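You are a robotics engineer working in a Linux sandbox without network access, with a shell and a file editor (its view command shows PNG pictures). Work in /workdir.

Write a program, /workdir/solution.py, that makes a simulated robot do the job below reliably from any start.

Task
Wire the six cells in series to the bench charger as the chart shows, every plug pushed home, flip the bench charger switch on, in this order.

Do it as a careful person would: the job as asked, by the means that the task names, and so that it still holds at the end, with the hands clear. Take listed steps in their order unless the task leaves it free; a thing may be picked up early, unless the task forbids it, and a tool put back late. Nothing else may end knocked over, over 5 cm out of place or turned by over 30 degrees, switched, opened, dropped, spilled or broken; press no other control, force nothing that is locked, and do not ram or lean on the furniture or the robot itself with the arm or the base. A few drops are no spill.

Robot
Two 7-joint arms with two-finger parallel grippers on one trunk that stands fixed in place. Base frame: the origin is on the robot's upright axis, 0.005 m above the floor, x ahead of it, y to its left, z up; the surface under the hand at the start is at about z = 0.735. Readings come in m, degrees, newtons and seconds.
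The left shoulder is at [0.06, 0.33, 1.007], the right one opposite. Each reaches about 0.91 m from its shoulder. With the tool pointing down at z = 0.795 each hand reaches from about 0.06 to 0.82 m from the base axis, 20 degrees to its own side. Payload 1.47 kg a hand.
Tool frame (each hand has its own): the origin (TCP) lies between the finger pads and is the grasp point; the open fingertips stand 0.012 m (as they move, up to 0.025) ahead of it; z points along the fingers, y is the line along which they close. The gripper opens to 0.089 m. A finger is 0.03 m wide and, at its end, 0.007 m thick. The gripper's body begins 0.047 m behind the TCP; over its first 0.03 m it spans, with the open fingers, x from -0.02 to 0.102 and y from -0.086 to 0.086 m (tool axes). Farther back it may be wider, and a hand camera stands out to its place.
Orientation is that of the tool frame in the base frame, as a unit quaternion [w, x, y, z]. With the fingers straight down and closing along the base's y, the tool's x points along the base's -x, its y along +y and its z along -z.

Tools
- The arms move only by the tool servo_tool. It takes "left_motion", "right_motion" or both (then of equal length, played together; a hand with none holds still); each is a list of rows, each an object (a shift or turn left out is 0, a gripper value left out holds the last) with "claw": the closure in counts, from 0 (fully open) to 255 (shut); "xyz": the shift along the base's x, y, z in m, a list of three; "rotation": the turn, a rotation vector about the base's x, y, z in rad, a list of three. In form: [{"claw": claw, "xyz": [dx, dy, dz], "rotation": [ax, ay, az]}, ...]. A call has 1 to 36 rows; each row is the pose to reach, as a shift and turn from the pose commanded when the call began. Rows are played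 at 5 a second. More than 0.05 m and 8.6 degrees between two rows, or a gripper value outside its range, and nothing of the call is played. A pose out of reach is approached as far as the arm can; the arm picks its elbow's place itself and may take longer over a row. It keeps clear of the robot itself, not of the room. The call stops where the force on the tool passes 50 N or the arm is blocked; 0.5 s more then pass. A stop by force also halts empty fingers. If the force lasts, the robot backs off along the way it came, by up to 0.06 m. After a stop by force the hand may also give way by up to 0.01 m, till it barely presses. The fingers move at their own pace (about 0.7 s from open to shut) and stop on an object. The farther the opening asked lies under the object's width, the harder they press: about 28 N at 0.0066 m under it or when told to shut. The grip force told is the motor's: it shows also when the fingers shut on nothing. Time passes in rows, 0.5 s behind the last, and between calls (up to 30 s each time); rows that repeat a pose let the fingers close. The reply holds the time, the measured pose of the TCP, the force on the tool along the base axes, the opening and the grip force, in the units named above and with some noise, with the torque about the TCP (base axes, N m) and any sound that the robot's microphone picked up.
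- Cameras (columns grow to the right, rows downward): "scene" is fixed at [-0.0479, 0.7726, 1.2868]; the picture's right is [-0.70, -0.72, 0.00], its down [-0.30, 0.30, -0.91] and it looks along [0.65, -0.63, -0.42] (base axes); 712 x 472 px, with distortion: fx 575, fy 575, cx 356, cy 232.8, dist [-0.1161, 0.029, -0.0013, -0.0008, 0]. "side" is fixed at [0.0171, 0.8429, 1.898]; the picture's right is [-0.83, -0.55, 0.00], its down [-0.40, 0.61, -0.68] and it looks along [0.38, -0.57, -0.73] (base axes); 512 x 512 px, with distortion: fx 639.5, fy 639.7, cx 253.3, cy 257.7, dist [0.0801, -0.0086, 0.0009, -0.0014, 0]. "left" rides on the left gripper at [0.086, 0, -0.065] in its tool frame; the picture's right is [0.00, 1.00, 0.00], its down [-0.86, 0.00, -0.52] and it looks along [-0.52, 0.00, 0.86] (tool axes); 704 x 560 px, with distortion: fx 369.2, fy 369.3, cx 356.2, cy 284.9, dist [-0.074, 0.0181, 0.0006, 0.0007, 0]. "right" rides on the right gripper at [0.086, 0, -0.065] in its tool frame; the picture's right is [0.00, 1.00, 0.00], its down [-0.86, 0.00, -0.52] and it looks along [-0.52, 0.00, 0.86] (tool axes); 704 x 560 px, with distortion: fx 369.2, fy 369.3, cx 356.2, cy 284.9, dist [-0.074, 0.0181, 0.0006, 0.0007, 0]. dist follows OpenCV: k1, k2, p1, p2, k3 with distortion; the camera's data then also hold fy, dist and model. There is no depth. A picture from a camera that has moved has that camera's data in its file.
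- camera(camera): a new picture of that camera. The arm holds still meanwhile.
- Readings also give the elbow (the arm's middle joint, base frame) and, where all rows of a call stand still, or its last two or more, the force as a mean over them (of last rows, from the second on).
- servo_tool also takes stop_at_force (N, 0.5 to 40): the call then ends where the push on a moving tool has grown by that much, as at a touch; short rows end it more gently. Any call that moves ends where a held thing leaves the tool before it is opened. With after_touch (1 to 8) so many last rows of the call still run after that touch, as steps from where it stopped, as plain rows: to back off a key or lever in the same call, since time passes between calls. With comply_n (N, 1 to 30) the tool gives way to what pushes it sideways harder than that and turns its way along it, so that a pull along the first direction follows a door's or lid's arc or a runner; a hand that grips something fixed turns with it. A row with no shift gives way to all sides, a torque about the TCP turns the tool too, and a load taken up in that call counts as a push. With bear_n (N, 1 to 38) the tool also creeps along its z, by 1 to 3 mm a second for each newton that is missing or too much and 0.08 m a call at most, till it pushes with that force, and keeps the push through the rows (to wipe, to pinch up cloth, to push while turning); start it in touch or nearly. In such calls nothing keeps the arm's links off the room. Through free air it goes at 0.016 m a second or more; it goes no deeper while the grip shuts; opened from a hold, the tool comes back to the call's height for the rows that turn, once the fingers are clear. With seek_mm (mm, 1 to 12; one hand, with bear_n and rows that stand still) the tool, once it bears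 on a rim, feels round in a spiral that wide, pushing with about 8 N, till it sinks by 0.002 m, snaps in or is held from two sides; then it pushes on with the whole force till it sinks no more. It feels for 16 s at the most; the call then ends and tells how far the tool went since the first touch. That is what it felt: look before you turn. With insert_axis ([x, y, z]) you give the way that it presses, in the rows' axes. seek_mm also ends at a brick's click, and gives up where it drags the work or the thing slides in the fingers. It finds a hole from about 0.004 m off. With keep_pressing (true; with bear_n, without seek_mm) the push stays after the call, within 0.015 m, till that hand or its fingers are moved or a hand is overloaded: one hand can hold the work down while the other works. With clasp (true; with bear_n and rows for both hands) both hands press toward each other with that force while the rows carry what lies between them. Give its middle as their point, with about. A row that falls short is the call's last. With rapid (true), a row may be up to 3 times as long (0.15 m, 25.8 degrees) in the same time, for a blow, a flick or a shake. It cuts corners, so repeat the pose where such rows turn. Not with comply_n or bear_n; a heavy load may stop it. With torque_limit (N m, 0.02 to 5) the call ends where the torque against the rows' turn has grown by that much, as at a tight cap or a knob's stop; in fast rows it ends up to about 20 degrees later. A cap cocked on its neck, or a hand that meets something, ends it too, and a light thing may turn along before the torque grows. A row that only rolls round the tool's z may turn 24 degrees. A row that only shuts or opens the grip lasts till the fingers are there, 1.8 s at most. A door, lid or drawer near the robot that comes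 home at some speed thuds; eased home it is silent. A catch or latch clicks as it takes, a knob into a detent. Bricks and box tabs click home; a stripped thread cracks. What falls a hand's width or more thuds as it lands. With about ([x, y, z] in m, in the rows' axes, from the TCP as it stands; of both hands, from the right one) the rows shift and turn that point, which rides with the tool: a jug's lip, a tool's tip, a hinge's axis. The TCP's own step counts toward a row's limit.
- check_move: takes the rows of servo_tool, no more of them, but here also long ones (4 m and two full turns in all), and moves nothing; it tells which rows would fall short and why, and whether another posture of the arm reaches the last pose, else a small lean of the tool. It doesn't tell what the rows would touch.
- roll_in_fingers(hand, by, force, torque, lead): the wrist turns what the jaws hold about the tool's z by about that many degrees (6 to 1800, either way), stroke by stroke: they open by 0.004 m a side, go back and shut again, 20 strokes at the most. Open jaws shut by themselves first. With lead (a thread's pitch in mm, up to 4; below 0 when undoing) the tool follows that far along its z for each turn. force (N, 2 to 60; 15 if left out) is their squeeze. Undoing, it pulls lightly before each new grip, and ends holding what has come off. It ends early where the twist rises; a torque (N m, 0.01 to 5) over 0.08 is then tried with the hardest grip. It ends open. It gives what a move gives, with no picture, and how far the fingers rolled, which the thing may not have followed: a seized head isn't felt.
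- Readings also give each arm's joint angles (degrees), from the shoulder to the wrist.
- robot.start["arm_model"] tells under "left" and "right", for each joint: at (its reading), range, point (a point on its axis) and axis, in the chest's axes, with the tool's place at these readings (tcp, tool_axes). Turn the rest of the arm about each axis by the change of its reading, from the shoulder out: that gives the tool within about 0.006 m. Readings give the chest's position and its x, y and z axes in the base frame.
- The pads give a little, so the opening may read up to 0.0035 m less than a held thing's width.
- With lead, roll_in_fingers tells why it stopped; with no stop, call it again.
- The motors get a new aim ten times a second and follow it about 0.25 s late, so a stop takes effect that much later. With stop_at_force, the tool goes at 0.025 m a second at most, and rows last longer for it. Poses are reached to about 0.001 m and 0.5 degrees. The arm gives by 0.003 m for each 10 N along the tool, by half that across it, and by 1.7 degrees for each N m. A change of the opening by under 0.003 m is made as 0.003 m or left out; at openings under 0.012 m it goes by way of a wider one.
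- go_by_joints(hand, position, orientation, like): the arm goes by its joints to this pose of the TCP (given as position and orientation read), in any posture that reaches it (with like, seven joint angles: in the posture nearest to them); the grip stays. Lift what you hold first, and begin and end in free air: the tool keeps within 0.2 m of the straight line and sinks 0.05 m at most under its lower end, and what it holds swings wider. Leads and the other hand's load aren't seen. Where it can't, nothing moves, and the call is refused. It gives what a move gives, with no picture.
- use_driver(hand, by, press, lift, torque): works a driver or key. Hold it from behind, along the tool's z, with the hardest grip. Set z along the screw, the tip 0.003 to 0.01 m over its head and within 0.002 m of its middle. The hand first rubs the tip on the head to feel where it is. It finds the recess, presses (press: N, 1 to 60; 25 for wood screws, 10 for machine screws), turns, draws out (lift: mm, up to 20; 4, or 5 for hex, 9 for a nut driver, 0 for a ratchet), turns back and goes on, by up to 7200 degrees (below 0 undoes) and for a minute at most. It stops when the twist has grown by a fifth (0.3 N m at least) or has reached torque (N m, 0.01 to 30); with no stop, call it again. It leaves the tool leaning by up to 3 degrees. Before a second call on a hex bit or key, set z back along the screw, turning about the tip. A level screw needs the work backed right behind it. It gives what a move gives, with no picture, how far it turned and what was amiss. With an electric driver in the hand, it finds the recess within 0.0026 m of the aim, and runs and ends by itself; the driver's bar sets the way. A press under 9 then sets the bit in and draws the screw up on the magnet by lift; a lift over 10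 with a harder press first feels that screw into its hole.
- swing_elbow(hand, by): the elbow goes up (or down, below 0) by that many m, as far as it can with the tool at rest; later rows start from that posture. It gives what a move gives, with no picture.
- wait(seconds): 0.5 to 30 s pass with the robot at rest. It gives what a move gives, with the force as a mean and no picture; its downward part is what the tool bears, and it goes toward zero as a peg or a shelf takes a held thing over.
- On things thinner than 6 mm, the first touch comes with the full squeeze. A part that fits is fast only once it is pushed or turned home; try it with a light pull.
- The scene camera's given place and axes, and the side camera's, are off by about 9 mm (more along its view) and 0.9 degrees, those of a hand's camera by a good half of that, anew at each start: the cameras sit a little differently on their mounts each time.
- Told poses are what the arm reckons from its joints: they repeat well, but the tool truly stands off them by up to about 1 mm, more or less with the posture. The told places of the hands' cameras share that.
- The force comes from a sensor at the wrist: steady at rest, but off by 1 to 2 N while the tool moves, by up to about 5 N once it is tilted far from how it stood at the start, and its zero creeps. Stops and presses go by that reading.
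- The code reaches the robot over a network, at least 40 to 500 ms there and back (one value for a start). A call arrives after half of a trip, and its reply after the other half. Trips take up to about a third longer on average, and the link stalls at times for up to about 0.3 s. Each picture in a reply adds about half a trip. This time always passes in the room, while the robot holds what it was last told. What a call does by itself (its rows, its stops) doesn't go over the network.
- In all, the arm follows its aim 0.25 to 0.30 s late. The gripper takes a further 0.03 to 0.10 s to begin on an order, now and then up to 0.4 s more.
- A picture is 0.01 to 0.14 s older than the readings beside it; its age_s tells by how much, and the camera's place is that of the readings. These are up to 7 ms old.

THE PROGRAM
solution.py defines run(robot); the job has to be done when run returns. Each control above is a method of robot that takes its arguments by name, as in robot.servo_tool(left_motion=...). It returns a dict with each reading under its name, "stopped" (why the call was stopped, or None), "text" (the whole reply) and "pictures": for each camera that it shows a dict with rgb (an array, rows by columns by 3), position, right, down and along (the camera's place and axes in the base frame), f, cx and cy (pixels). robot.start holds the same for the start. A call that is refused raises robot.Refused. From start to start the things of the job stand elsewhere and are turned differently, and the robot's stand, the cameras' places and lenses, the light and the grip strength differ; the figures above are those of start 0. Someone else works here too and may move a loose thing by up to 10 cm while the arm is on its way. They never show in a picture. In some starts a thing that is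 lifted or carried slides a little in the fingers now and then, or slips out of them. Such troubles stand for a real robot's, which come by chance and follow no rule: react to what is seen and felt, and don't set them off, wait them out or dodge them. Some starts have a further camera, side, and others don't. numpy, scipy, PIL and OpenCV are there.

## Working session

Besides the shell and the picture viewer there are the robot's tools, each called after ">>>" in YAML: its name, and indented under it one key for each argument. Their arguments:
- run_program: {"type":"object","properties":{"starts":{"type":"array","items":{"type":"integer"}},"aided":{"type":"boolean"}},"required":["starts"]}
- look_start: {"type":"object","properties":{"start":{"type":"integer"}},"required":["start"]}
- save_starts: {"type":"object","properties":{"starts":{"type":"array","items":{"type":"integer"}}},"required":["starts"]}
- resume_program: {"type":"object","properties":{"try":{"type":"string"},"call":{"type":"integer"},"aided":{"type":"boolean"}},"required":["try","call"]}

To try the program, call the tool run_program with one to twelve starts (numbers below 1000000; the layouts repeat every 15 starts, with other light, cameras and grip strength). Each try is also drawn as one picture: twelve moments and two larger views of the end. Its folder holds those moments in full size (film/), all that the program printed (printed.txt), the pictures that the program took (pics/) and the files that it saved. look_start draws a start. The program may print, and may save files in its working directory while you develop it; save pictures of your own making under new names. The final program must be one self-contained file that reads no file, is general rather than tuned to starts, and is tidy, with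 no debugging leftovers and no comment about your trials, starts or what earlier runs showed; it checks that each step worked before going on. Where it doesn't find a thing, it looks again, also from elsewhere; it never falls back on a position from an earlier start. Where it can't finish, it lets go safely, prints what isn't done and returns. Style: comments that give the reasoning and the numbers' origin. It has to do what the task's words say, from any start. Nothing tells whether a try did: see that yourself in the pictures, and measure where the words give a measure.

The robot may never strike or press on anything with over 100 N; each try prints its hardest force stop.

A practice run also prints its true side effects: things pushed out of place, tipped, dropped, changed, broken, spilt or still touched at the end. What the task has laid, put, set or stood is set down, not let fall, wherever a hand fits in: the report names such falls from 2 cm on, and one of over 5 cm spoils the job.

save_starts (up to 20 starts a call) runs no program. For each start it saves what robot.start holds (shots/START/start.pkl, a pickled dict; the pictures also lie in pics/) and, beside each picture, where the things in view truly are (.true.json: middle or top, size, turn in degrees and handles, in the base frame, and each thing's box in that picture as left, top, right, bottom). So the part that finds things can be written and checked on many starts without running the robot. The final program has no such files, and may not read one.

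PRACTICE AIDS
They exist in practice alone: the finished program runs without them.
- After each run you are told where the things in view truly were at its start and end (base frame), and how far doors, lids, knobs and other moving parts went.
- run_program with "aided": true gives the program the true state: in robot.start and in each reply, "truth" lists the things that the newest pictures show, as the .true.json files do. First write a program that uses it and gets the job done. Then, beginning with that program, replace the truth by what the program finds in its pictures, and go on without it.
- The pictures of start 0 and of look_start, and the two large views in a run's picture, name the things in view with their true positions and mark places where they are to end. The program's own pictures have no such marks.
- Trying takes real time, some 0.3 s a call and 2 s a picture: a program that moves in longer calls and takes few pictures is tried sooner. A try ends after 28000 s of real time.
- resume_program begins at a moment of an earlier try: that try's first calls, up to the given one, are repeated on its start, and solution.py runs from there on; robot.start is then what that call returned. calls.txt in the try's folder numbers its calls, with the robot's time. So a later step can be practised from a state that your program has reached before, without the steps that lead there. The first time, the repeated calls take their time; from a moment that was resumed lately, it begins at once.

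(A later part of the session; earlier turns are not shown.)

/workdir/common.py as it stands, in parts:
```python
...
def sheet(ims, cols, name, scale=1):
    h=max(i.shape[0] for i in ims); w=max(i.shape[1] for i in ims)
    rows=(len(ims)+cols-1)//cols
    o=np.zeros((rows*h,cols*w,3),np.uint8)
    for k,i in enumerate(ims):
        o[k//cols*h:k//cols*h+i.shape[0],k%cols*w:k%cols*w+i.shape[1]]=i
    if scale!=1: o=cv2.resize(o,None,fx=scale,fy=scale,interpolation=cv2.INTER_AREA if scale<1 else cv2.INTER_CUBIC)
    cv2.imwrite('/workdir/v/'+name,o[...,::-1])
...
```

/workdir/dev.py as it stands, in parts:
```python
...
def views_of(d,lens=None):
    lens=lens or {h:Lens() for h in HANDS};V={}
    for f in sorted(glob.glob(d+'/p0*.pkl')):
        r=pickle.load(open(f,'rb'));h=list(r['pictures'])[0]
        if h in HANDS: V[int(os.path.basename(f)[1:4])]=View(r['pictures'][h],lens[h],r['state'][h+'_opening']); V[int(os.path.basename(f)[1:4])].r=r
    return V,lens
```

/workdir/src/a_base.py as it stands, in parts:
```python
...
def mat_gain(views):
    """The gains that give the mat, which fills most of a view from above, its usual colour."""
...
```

```bash
cd /workdir && cat src/b_rig.py && cat dev.py common.py show.py t1.py
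```

```text
# ------------------------------------------------------- cells and charger

# The sockets as the chart draws them, in a frame in the middle of the cells,
# x away from the robot and y to its left: cells 1 to 3 from right to left at
# the back, 4 to 6 from left to right in front. The cells stand 0.09 apart, and
# a cell's sockets 0.042. Plus sockets are red.
SOCKETS = {"charger+": (0.048, -0.190), "charger-": (-0.020, -0.190)}
for _cell, (_x, _y) in enumerate([(1, -1), (1, 0), (1, 1), (-1, 1), (-1, 0), (-1, -1)], 1):
    SOCKETS[f"{_cell}+"] = (0.045 * _x, 0.09 * _y - 0.021 * _x)
    SOCKETS[f"{_cell}-"] = (0.045 * _x, 0.09 * _y + 0.021 * _x)
SOCKETS = {name: np.array([x, y, 0]) for name, (x, y) in SOCKETS.items()}
SOCKET_HEIGHT = 0.096       # of the sockets' tops over the bench
BENCH_ROUGHLY = 0.74        # from the robot's data; only a first guess for the calibration


def red_sockets(view, z):
    """The pixels of the plus sockets, by name, from red patches that form the chart's pattern."""
    red = (likeness(view.rgb, "red") > 0.4).astype(np.uint8)
    spots = []
    for outline in cv2.findContours(red, cv2.RETR_EXTERNAL, cv2.CHAIN_APPROX_NONE)[0]:
        if len(outline) > 20:
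            flat = view.at_height(outline.astype(float), z)[:, :2].astype(np.float32)
            (x, y), size, _ = cv2.minAreaRect(flat * 1000)
            filled = cv2.contourArea(flat * 1000) / max(size[0] * size[1], 1)
            if 15 < min(size) and max(size) < 36 and filled > 0.7:      # a block is 20 mm square
                spots.append([x / 1000, y / 1000, z])
    spots = np.array(spots)
    names = [name for name in SOCKETS if name.endswith("+")]
    model = np.array([SOCKETS[name] for name in names])
    best, found = 0, {}
    for spot, anchor, yaw in itertools.product(spots, model, range(-30, 31, 2)):
        laid = (model - anchor) @ turn(Z, yaw).T + spot
        gaps = np.linalg.norm(laid[:, None] - spots, axis=2)
        score = np.maximum(0, 1 - (gaps.min(1) / 0.02) ** 2).sum()
        if score > best:
            best = score
            found = {name: view.project(spots[gap.argmin()])
                     for name, gap in zip(names, gaps) if gap.min() < 0.018}
    return found if len(found) >= 5 else {}


def socket_ring(view, guess, reach):
    """The pixel of a socket's metal ring (radius 3 mm) within reach of the guess, or None."""
    step = 0.00025
    rgb, valid, points = view.flatten(guess, X, Y, (reach + 0.007,) * 2, step)
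    radius = np.hypot(*np.mgrid[-28:29, -28:29]) * step
    ring = np.exp(-0.5 * ((radius - 0.003) / 0.0005) ** 2).astype(np.float32)
    # The bore is left out, as it is dark or glints depending on the light.
    counted = ((radius > 0.0024) & (radius < 0.007)).astype(np.float32)
    match = cv2.matchTemplate(np.ascontiguousarray(rgb[..., 1]), ring, cv2.TM_CCOEFF_NORMED, mask=counted)
    match = np.nan_to_num(match, posinf=0, neginf=0)
    match *= ndimage.minimum_filter(valid, 33)[28:-28, 28:-28]
    i, j = np.unravel_index(match.argmax(), match.shape)
    if match[i, j] < 0.62 or not (0 < i < match.shape[0] - 1 and 0 < j < match.shape[1] - 1):
        return None
    shift = parabola(*match[i, j - 1:j + 2]) * X + parabola(*match[i - 1:i + 2, j]) * Y
    return view.project(points[i + 28, j + 28] + shift * step)


def parabola(before, peak, after):
    """Where the top lies between three samples, in samples from the middle one."""
    return np.clip(0.5 * (after - before) / np.maximum(2 * peak - before - after, 1e-9), -0.5, 0.5)


def adjust(sightings, sockets, lenses):
    """Bundle adjustment: the sockets' places and both cameras' mount errors, in place.

    Each view may also be off a little as a whole, as the arm is from its told pose.
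    """
    names = list(sockets)
    count = len(names)

    def unpack(x):
        for k, lens in enumerate(lenses):
            lens.error = x[6 * k:6 * k + 6] * np.repeat([0.01, 0.005], 3)      # the mounts' scatter
        places = np.c_[x[13:13 + 2 * count].reshape(-1, 2), np.full(count, x[12])] / 1000
        return dict(zip(names, places)), x[13 + 2 * count:].reshape(-1, 3)

    def misfit(x):
        places, slack = unpack(x)
        parts = [x[:12], slack.ravel()]
        for (view, seen), off in zip(sightings, slack):
            points = np.array([places[name] for name in seen]) + off * 0.0004
            parts.append((view.project(points) - list(seen.values())).ravel() / 0.3)
        parts += [(places[name] - sockets[name]) / 0.05 for name in names]
        return np.concatenate(parts)

    first = np.array([sockets[name] for name in names]) * 1000
    start = np.r_[np.zeros(12), first[0, 2], first[:, :2].ravel(), np.zeros(3 * len(sightings))]
    start = least_squares(misfit, start, max_nfev=4).x
    sockets.update(unpack(least_squares(misfit, start, loss="soft_l1", max_nfev=15).x)[0])


def calibrate(views, lenses):
    """All sockets' places from views of both hands; this also sets the lenses' errors."""
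    z = BENCH_ROUGHLY + SOCKET_HEIGHT
    sightings = [(view, seen) for view in views if (seen := red_sockets(view, z))]
    if any(sum(view.lens is lens for view, _ in sightings) < 2 for lens in lenses):
        raise Trouble("the cells were not found in the pictures")
    sockets = {name: view.at_height(pixel, z)[0] for view, seen in sightings for name, pixel in seen.items()}
    adjust(sightings, sockets, lenses)
    rig = Rig(sockets)
    sockets = {name: rig.place(spot) for name, spot in SOCKETS.items()}
    for reach in (0.008, 0.003):
        sightings = []
        for view in views:
            rings = {name: socket_ring(view, place, reach) for name, place in sockets.items()}
            rings = {name: pixel for name, pixel in rings.items() if pixel is not None}
            if len(rings) >= 3:
                sightings.append((view, rings))
        adjust(sightings, sockets, lenses)
    unseen = [name for name in sockets if sum(name in seen for _, seen in sightings) < 2]
    if unseen:
        raise Trouble(f"the sockets {unseen} were not found")
    log("rings", [len(s) for _, s in sightings], "rms", [round(float(np.std([v.project(sockets[n]) - p for n, p in s.items()], axis=0).mean()), 2) for v, s in sightings])  #dev
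    return sockets


class Rig:
    """The cells and the charger as found: the sockets, and the frame of the whole group."""

    def __init__(self, sockets):
        self.sockets = sockets
        self.yaw, self.middle = fit_rigid(np.array([SOCKETS[name] for name in sockets]),
                                          np.array(list(sockets.values())))
        self.axes = turn(Z, self.yaw)
        self.bench = self.middle[2] - SOCKET_HEIGHT

    def place(self, local):
        return self.middle + np.asarray(local) @ self.axes.T

    def local(self, points):
        return (points - self.middle) @ self.axes


import glob,pickle,json,time,sys,os
import numpy as np, cv2
np.set_printoptions(precision=4,suppress=True,linewidth=180)
def log(*a): print(*a)
for f in sorted(glob.glob('/workdir/src/[a-y]_*.py')): exec(compile(open(f).read(),f,'exec'))
from common import sheet,load
def views_of(d,lens=None):
    lens=lens or {h:Lens() for h in HANDS};V={}
    for f in sorted(glob.glob(d+'/p0*.pkl')):
        r=pickle.load(open(f,'rb'));h=list(r['pictures'])[0]
        if h in HANDS: V[int(os.path.basename(f)[1:4])]=View(r['pictures'][h],lens[h],r['state'][h+'_opening']); V[int(os.path.basename(f)[1:4])].r=r
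    return V,lens
import pickle, json, numpy as np, cv2
def load(s): return pickle.load(open(f'/workdir/shots/{s}/start.pkl','rb'))
def sheet(ims, cols, name, scale=1):
    h=max(i.shape[0] for i in ims); w=max(i.shape[1] for i in ims)
    rows=(len(ims)+cols-1)//cols
    o=np.zeros((rows*h,cols*w,3),np.uint8)
    for k,i in enumerate(ims):
        o[k//cols*h:k//cols*h+i.shape[0],k%cols*w:k%cols*w+i.shape[1]]=i
    if scale!=1: o=cv2.resize(o,None,fx=scale,fy=scale,interpolation=cv2.INTER_AREA if scale<1 else cv2.INTER_CUBIC)
    cv2.imwrite('/workdir/v/'+name,o[...,::-1])
from scipy.spatial.transform import Rotation as Rot
def K(p): return np.array([[p['f'],0,p['cx']],[0,p.get('fy',p['f']),p['cy']],[0,0,1.]])
def CR(p): return np.array([p['right'],p['down'],p['along']]).T
def rays(p,uv):
    n=cv2.undistortPoints(np.array(uv,float).reshape(-1,1,2),K(p),np.array(p['dist'])).reshape(-1,2)
    d=np.c_[n,np.ones(len(n))]@CR(p).T
    return d/np.linalg.norm(d,axis=1)[:,None]
def proj(p,X):
    c=(np.array(X,float).reshape(-1,3)-p['position'])@CR(p)
    x=c[:,0]/c[:,2];y=c[:,1]/c[:,2];k1,k2,p1,p2,k3=p['dist'];r=x*x+y*y;g=1+k1*r+k2*r*r
    uv=np.c_[p['f']*(x*g+2*p1*x*y+p2*(r+2*x*x))+p['cx'],p['fy']*(y*g+p1*(r+2*y*y)+2*p2*x*y)+p['cy']]
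    uv[(c[:,2]<0.01)|(r>3)]=-1e4
    return uv
def onz(p,uv,z):
    d=rays(p,uv);return p['position']+d*((z-p['position'][2])/d[:,2])[:,None]
def tri(obs):
    A=0;b=0
    for p,uv in obs:
        d=rays(p,uv)[0];M=np.eye(3)-np.outer(d,d);A=A+M;b=b+M@p['position']
    return np.linalg.solve(A,b)
def ortho(p,z,x0,x1,y0,y1,res):
    xs=np.arange(x1,x0,-res);ys=np.arange(y1,y0,-res)
    X,Y=np.meshgrid(xs,ys,indexing='ij')
    uv=proj(p,np.c_[X.ravel(),Y.ravel(),np.full(X.size,z)]).reshape(*X.shape,2).astype(np.float32)
    return cv2.remap(p['rgb'],uv[...,0],uv[...,1],cv2.INTER_LINEAR)
def pk(f): return list(pickle.load(open(f,'rb'))['pictures'].values())[0]
np.set_printoptions(precision=4,suppress=True,linewidth=160)
import sys,glob
from common import *
d=sorted(glob.glob(f'runs/{sys.argv[1]}*'))[-1]
ks=[int(k) for k in sys.argv[2].split(',')]
cols=int(sys.argv[3]) if len(sys.argv)>3 else 3
sc=float(sys.argv[4]) if len(sys.argv)>4 else 0.75
I=[]
for k in ks:
    i=pk(glob.glob(f'{d}/p{k:03d}_*.pkl')[0])['rgb'].copy(); cv2.putText(i,str(k),(5,25),0,0.8,(255,255,0),2); I.append(i)
sheet(I,cols,'a.png',sc)
from dev import *
I=[]
for s in (2,4,7,13):
    V,L=views_of(f'runs/008_start{s}')
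    L['right'].gain=mat_gain([V[1],V[2]]);L['left'].gain=mat_gain([V[7],V[8]])
    L['right'].told_place=np.array([.0869,.0002,-.0645]);L['left'].told_place=np.array([.0867,.0011,-.0652])
    t=time.time()
    S=calibrate([V[k] for k in (1,3,4,5,6,8,9,10,11,12)],list(L.values()));r=Rig(S)
    print(s,'%.1fs'%(time.time()-t),r.yaw,r.middle,r.bench,[l.gain for l in L.values()]);print(np.array([np.r_[np.degrees(l.error[:3]),l.error[3:]*1000] for l in L.values()]).round(2))
    print({n:tuple(((r.local(p)-SOCKETS[n])[:2]*1000).round(1).tolist()) for n,p in S.items()})
    print([round(np.linalg.norm(S[f'{k}+']-S[f'{k}-'])*1000,2).item() for k in [1,2,3,4,5,6,'charger']])
    for k in (2,7):
        v=V[k];R=v.tool_axes
        o=np.hstack([v.flatten(v.tcp+R@[0.015,sd*0.048,0.01],R[:,1],-R[:,2],(0.012,0.012),0.0001)[0] for sd in (-1,1)]).clip(0,255).astype(np.uint8)
        o[::20,::2]=(255,255,0);o[::2,np.r_[0:241:20,241:482:20]]=(255,255,0);o[120]=o[:,120]=o[:,361]=(255,0,0)
        I.append(o)
sheet(I,4,'a.png')
```

```bash
cd /workdir && cat lib0.py kin.py && for f in e3.py e4.py e5.py e6.py; do echo "#### $f"; cat $f; done
```

```text
import numpy as np, cv2, pickle, time
from scipy.spatial.transform import Rotation as Rot
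from scipy.optimize import least_squares
np.set_printoptions(precision=4,suppress=True,linewidth=200)
def quatR(q): return Rot.from_quat([q[1],q[2],q[3],q[0]]).as_matrix()
def Rz(d): return Rot.from_euler('z',d,degrees=True).as_matrix()
def Ry(d): return Rot.from_euler('y',d,degrees=True).as_matrix()
def Rx(d): return Rot.from_euler('x',d,degrees=True).as_matrix()
def att(head,tilt=0): return Rz(head)@Ry(-tilt)@np.diag([1.,-1,-1])
def low(head,t): return Rz(head)@Ry(-t)@np.diag([-1.,1,-1])
def hd(a): return np.array([np.cos(np.radians(a)),np.sin(np.radians(a)),0])
def claw(w): return int(np.clip(round(255*(1-w/0.089)),0,255))
def fk(m,q):
    R=np.eye(3);t=np.zeros(3)
    for a,p,d in zip(m['axis'],m['point'],np.radians(np.array(q)-m['at'])):
        r=cv2.Rodrigues(np.array(a)*d)[0]; t=t+R@(p-r@p); R=R@r
    return R@m['tcp']+t+[0,0,1.007],R@np.array(m['tool_axes']).T
def ik(m,h,p,R):
    sg=1 if h=='right' else -1
    d=np.array(p)-0.2*R[:,2]-m['point'][0]
    best=None
    for j7 in (0,-120,120):
        q0=np.array([sg*np.degrees(np.arctan2(d[1],d[0])),10,0,110,0,60-np.degrees(np.arccos(-R[2,2]))*1.3,j7])
        def f(q):
            a,b=fk(m,q); return np.r_[(a-p)*1000,Rot.from_matrix(b@R.T).as_rotvec()*300,q[2]*0.03,q[4]*0.01]
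        r=np.array(m['range']); s=least_squares(f,q0,bounds=(r[:,0]+3,r[:,1]-3))
        if best is None or s.cost<best.cost: best=s
    return best.x,best.cost
class Bot:
    def __init__(s,robot):
        s.r=robot; s.last=robot.start; s.n=0
        s.m=robot.start.get('arm_model')
    def pose(s,h): return np.array(s.last[h+'_position']),quatR(s.last[h+'_orientation'])
    def say(s,h,p,R,t):
        l=s.last
        print(h,'t',l['t'],'at',l[h+'_position'],'err',np.round((s.pose(h)[0]-p)*1000,1),'%.1f'%np.degrees(Rot.from_matrix(R@s.pose(h)[1].T).magnitude()),'F',l[h+'_force'],'op',l[h+'_opening'],l[h+'_finger_force'],np.round(l[h+'_joint angles']),l['stopped'],'%.1fs'%(time.time()-t))
        for x in l['text'].split('\n'):
            if not x.startswith(('left_','right_','chest','t:','stopped','truth','left joints','right joints')): print('   |',x[:300])
    def jump(s,h,p,R):
        t=time.time()
        q,c=ik(s.m[h],h,p,R); x,y,z,w=Rot.from_matrix(R).as_quat()
        try: s.last=s.r.go_by_joints(hand=h,position=list(map(float,p)),orientation=[w,x,y,z],like=q.tolist())
        except s.r.Refused as e: print('REFUSED',e); return s.move(h,p,R)
        print('J',np.round(q),end=' '); s.say(h,p,R,t)
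    def move(s,h,p=None,R=None,claw=None,**kw): return s.both({h:(p,R,claw)},**kw)
    def both(s,T,step=0.035,turn=7,hold=0,**kw):
        n=1;D={}
        for h,(p,R,c) in T.items():
            p0,R0=s.pose(h)
            p=p0 if p is None else np.array(p,float); R=R0 if R is None else R
            rv=Rot.from_matrix(R@R0.T).as_rotvec()
            n=int(max(n,np.ceil(np.linalg.norm(p-p0)/step),np.ceil(np.degrees(np.linalg.norm(rv))/turn)))
            D[h]=(p-p0,rv,c,p,R)
        n=min(n,36-hold); A={}
        for h,(d,rv,c,p,R) in D.items():
            rows=[]
            for i in list(range(1,n+1))+[n]*hold:
                r={'xyz':list(map(float,d*i/n)),'rotation':list(map(float,rv*i/n))}
                if c is not None: r['claw']=c
                rows.append(r)
            A[h+'_motion']=rows
        t=time.time()
        s.last=s.r.servo_tool(**A,**kw)
        for h in D: s.say(h,D[h][3],D[h][4],t)
        return s.last
    def wait(s,t): s.last=s.r.wait(seconds=t)
    def pic(s,c,name=None):
        r=s.r.camera(camera=c); r['state']={k:v for k,v in s.last.items() if k!='pictures'}
        s.n+=1
        pickle.dump(r,open('p%03d_%s.pkl'%(s.n,name or c),'wb'))
        up=[t for t in r.get('truth',[]) if t['centre'][2]>0.76 and 'plug' in t['name']]
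        print('pic',s.n,c,[(t['centre'],t.get('tilt')) for t in up])
        return sorted([np.array(t['centre']) for t in up],key=lambda c:c[2])
from lib0 import *
from common import load
M=load(0)['arm_model']
def chain(m,q):
    R=np.eye(3);t=np.zeros(3);P=[]
    for a,p,d in zip(m['axis'],m['point'],np.radians(np.array(q)-m['at'])):
        P.append(R@p+t+[0,0,1.007])
        r=cv2.Rodrigues(np.array(a)*d)[0]; t=t+R@(p-r@p); R=R@r
    return np.array(P)
def swivel(m,q):
    P=chain(m,q);a=P[5]-P[0];a/=np.linalg.norm(a);l=np.cross([0,0,1],a);l/=np.linalg.norm(l);u=np.cross(a,l);e=P[3]-P[0]
    return np.degrees(np.arctan2(e@l,e@u))
def iks(h,p,R,sw):
    m=M[h];sg=1 if h=='right' else -1
    d=np.array(p)-0.2*R[:,2]-m['point'][0]
    q=np.array([sg*np.degrees(np.arctan2(d[1],d[0])),10,0,110,0,40,180])
    for s in np.linspace(0,sw,4):
        def f(q):
            a,b=fk(m,q); return np.r_[(a-p)*1000,Rot.from_matrix(b@R.T).as_rotvec()*300,swivel(m,q)-s]
        r=least_squares(f,q);q=r.x
    return q,r.cost
def low(head,t): return Rz(head)@Ry(-t)@np.diag([-1.,1,-1])
if __name__=='__main__':
  for h,p,hs in [('right',(0.67,-0.09,0.865),(0,15,60)),('right',(0.58,-0.12,0.865),(0,15,60)),('right',(0.58,0.215,0.865),(10,25,70)),('right',(0.42,0.05,0.88),(10,30,80)),('right',(0.42,0.05,1.0),(10,30,80)),('right',(0.42,-0.02,0.95),(10,30,80)),
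               ('left',(0.67,0.215,0.865),(10,-30,-70)),('left',(0.56,0.2,0.865),(10,-30,-60)),('left',(0.58,-0.01,0.865),(0,-30,-65)),('left',(0.42,0.0,0.95),(-10,-65,-80))]:
    for a in hs:
        print(h,p,a,' | '.join('%d:%s%s'%(sw,np.round(q[3:]).astype(int),'!' if c>1 else '') for sw in (-20,0,20) for q,c in [iks(h,np.array(p),low(a,33),sw)]))
#### e3.py
def run(robot):
    b=Bot(robot); Z=np.array([0,0,1.]); F=np.array([0.013,0,0.031])
    b.jump('right',[0.42,-0.2,1.05],low(0,20))
    b.jump('left',[0.40,0.18,0.95],att(-25))
    b.move('left',[0.40,0.18,0.762],claw=claw(0.028))
    b.move('left',claw=255)
    b.move('left',[0.40,0.18,1.0])
    R=low(5,40)
    b.both({'left':([0.46,0.06,1.17],att(-60),None),'right':([0.44,0.0,0.98],R,claw(0.04))})
    b.wait(3)
    c=b.pic('right')[0]; b.pic('left')
    g=c-0.011*Z-R@F
    b.move('right',g-0.03*hd(5),R)
    b.pic('right')
    b.move('right',g,R)
    b.pic('right');b.pic('scene')
    b.move('right',claw=255)
    b.pic('right')
    b.move('left',g+[0.07,0.15,0.1],att(-70),step=0.025)
    b.move('left',g+[0.09,0.15,0.0],att(-70))
    b.pic('left');b.pic('scene')
    b.move('left',claw=claw(0.04))
    b.move('left',g+[0.05,0.28,0.06],att(-20))
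    b.pic('scene')
    b.move('right',[0.42,0.0,1.10],low(15,0))
    R=low(-65,40)
    b.jump('left',np.array([0.52,0.04,0.95])-0.10*hd(-65),R)
    b.wait(2)
    c=b.pic('left')[0]; b.pic('scene')
    g=c-0.011*Z-R@F
    b.move('left',g-0.03*hd(-65),R)
    b.move('left',g,R)
    b.pic('left')
    b.move('left',claw=255)
    b.pic('left');b.pic('right')
    b.both({'left':([0.55,0.08,0.95],low(-60,40),None),'right':([0.48,-0.02,0.95],low(5,40),None)})
    b.pic('left');b.pic('right');b.pic('scene')
    b.both({'left':([0.68,0.16,0.92],low(-60,40),None),'right':([0.66,0.032,0.895],low(5,40),None)})
    b.pic('left');b.pic('right');b.pic('scene')
#### e4.py
def run(robot):
    b=Bot(robot); Z=np.array([0,0,1.]); F=np.array([0.013,0,0.031])
    print(list(robot.start))
    b.wait(0.5)
    R=low(5,40)
    p=np.array([0.6595,0.0325,0.8955])
    b.move('right',p-0.012*Z,R)
    b.move('right',p-0.05*Z,R,step=0.002,stop_at_force=3)
    b.pic('right');b.pic('left')
    b.move('right',hold=4,bear_n=20,seek_mm=5,insert_axis=[0,0,-1])
    print(b.last['text'])
    b.pic('right');b.pic('left')
    for i in range(6):
        p,_=b.pose('right')
        b.move('right',p-0.002*Z)
        if b.last['right_force'][2]>36: break
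    b.pic('right')
    for i in range(8):
        p,_=b.pose('right')
        b.move('right',p+0.002*Z)
        if b.last['right_force'][2]<4: break
    b.move('right',claw=claw(0.02))
    b.pic('right')
    p,_=b.pose('right')
    b.move('right',p-0.04*R[:,2],R)
    b.pic('right')
    b.move('right',p+[-0.08,-0.08,0.08],R)
    R=Rot.from_rotvec(np.radians(8)*hd(30)).as_matrix()@low(-60,40)
    b.move('left',[0.66,0.095,0.90],R)
    c=b.pic('left');b.pic('right')
    R=Rot.from_rotvec(np.radians(-8)*hd(30)).as_matrix()@low(-60,40)
    b.move('left',[0.66,0.095,0.90],R)
    c=b.pic('left');b.pic('right')
#### e5.py
def run(robot):
    b=Bot(robot); Z=np.array([0,0,1.]); F=np.array([0.013,0,0.031])
    b.wait(0.5)
    R=low(5,40)
    p=np.array([0.660,0.0275,0.8955])
    b.move('right',p-0.012*Z,R)
    def rel(h,d,n=1,**kw):
        t=time.time();p,R=b.pose(h)
        b.last=robot.servo_tool(**{h+'_motion':[{'xyz':list(np.array(d)*(i+1)/n)} for i in range(n)]},**kw); b.say(h,p,R,t)
    for i in range(16):
        rel('right',[0,0,-0.004])
        if b.last['right_force'][2]>36: break
    b.pic('right')
    for i in range(8):
        rel('right',[0,0,0.006])
        if b.last['right_force'][2]<4: break
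    b.pic('right')
    print('PULL')
    for i in range(10):
        rel('right',[0,0,0.004])
        if b.last['right_position'][2]>0.872: break
    b.pic('right')
    print('BEAR')
    rel('right',[0,0,0.0],n=20,bear_n=36,insert_axis=[0,0,-1])
    print(b.last['text'])
    b.pic('right')
    b.move('right',claw=claw(0.02))
    b.pic('right')
    p,_=b.pose('right')
    b.move('right',p-0.04*R[:,2],R)
    b.pic('right')
    b.move('right',p+[-0.08,-0.08,0.08],R)
    R=Rot.from_rotvec(np.radians(-8)*hd(30)).as_matrix()@low(-60,40)
    b.move('left',[0.6655,0.0865,0.886],R)
    c=b.pic('left')
    rel('left',[0,0,0.0],n=2,bear_n=36,insert_axis=[0,0,-1],seek_mm=4)
    c=b.pic('left')
    rel('left',[0,0,-0.04],n=10,stop_at_force=36)
    c=b.pic('left')
    b.wait(0.5); print(b.last['left_force'])
    b.move('left',claw=claw(0.02))
    p,_=b.pose('left')
    b.move('left',p-0.04*R[:,2],R)
    b.pic('left')
    b.move('left',p+[-0.08,0.1,0.1],R)
    b.wait(5)
    b.pic('right');b.pic('scene')
#### e6.py
def run(robot):
    b=Bot(robot)
    b.jump('left',[0.38,0.40,1.1],att(0,20))
    b.jump('right',[0.50,-0.10,1.06],att(15,25)); b.pic('right')
    b.move('right',[0.56,-0.30,1.03],att(0,28)); b.pic('right')
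    b.move('right',[0.55,-0.06,0.99],att(30,31)); b.pic('right')
    b.jump('right',[0.50,-0.08,1.0],low(5,5)); b.pic('right')
    b.move('right',[0.52,0.06,1.0],low(5,37)); b.pic('right')
    b.move('right',[0.58,-0.06,0.96],low(5,37)); b.pic('right')
    b.move('right',[0.42,-0.25,1.08],low(-10,20))
    b.move('left',[0.45,0.30,1.03],att(0,28)); b.pic('left')
    b.move('left',[0.62,0.33,1.03],att(0,28)); b.pic('left')
    b.move('left',[0.55,0.08,0.99],att(-30,31)); b.pic('left')
    b.jump('left',[0.55,0.16,1.0],low(-60,5)); b.pic('left')
    b.move('left',[0.52,0.10,1.0],low(-60,37)); b.pic('left')
    b.move('left',[0.60,0.18,0.96],low(-60,37)); b.pic('left')
```

```bash
cd /workdir && cat > t2.py <<'E'
from dev import *
I=[]
for s in (2,4,7,13):
    V,L=views_of(f'runs/008_start{s}')
    L['right'].gain=mat_gain([V[1],V[2]]);L['left'].gain=mat_gain([V[7],V[8]])
    for k in (2,7,8): I.append(V[k].rgb.clip(0,255).astype(np.uint8))
sheet(I,3,'a.png',0.85)
E
python t2.py; cat runs/005_start0/calls.txt | cut -c1-200 | head -50; ls runs/005_start0 runs/003_start0
```

```text
1 2.1 s go_by_joints
2 6.1 s go_by_joints
3 8.2 s servo_tool
4 9.5 s servo_tool
5 11.9 s servo_tool
6 14.4 s servo_tool
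7 18.3 s wait
8 18.7 s camera
9 19.3 s camera
10 20.8 s servo_tool
11 21.2 s camera
12 23.4 s servo_tool
13 23.8 s camera
14 24.4 s camera
15 27.0 s servo_tool
16 27.5 s camera
17 30.4 s servo_tool
18 32.7 s servo_tool
19 33.1 s camera
20 33.6 s camera
21 35.9 s servo_tool
22 38.4 s servo_tool
23 38.9 s camera
24 41.9 s servo_tool
25 45.1 s go_by_joints
26 48.0 s wait
27 48.4 s camera
28 48.9 s camera
29 50.6 s servo_tool
30 52.0 s servo_tool
31 52.4 s camera
32 54.0 s servo_tool
33 54.5 s camera
34 55.0 s camera
35 57.3 s servo_tool
36 57.7 s camera
37 58.2 s camera
38 58.8 s camera
39 61.9 s servo_tool
40 62.2 s camera
41 62.8 s camera
42 63.3 s camera
runs/003_start0:
calls.txt
film
film.png
p001_right.pkl
p002_right.pkl
p003_right.pkl
p004_right.pkl
p005_left.pkl
p006_left.pkl
p007_right.pkl
p008_left.pkl
p009_right.pkl
p010_right.pkl
p011_right.pkl
p012_right.pkl
p013_right.pkl
p014_scene.pkl
p015_left.pkl
pics
printed.txt
solution.py

runs/005_start0:
calls.txt
film
film.png
p001_right.pkl
p002_left.pkl
p003_right.pkl
p004_right.pkl
p005_scene.pkl
p006_right.pkl
p007_left.pkl
p008_scene.pkl
p009_scene.pkl
p010_left.pkl
p011_scene.pkl
p012_left.pkl
p013_left.pkl
p014_right.pkl
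p015_left.pkl
p016_right.pkl
p017_scene.pkl
p018_left.pkl
p019_right.pkl
p020_scene.pkl
pics
printed.txt
solution.py
```

View /workdir/v/a.png

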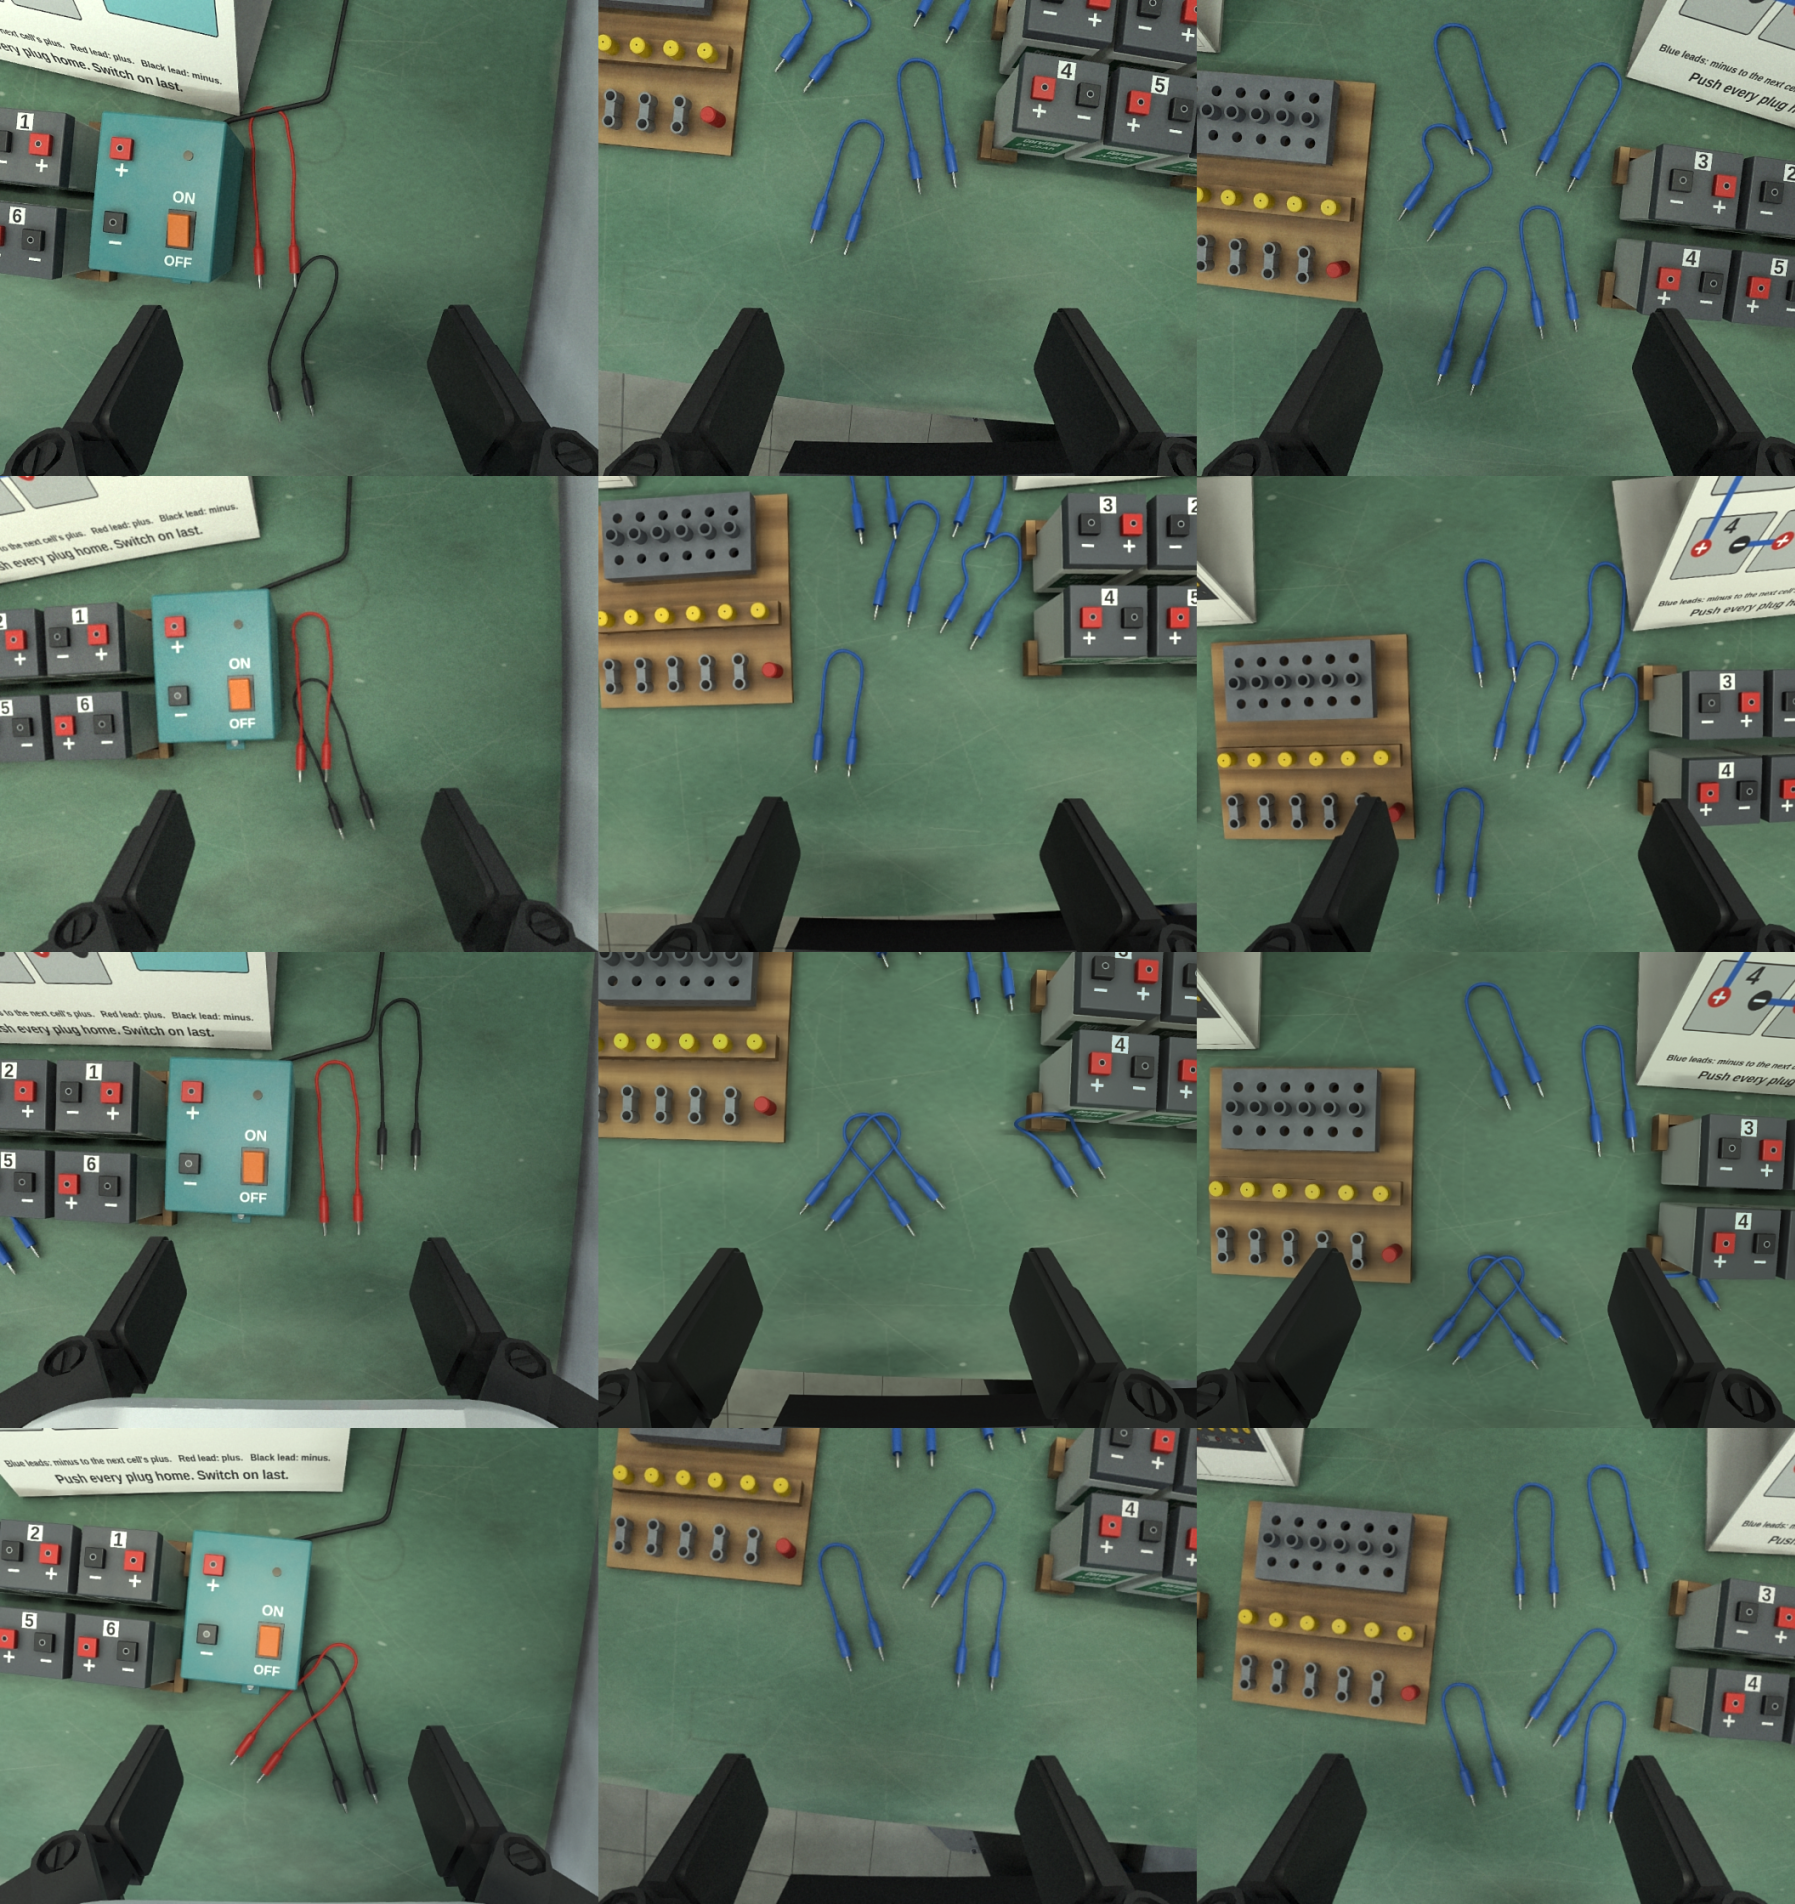

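View /workdir/start0/pics/000_side.png

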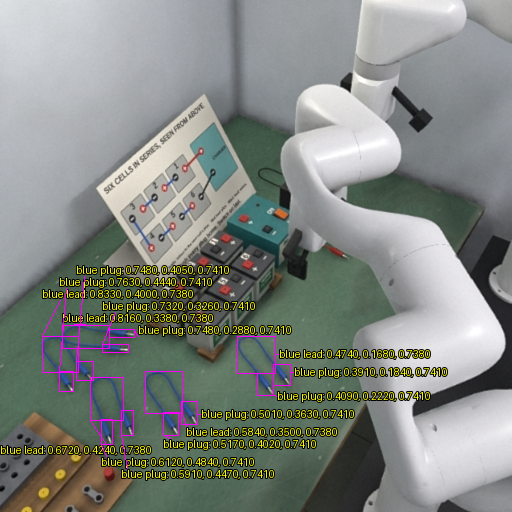

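```bash
cd /workdir && python show.py 005 1,3,4,6,10,12,13,14,15,16,18,19 3 0.9
```

```text
(no output)
```

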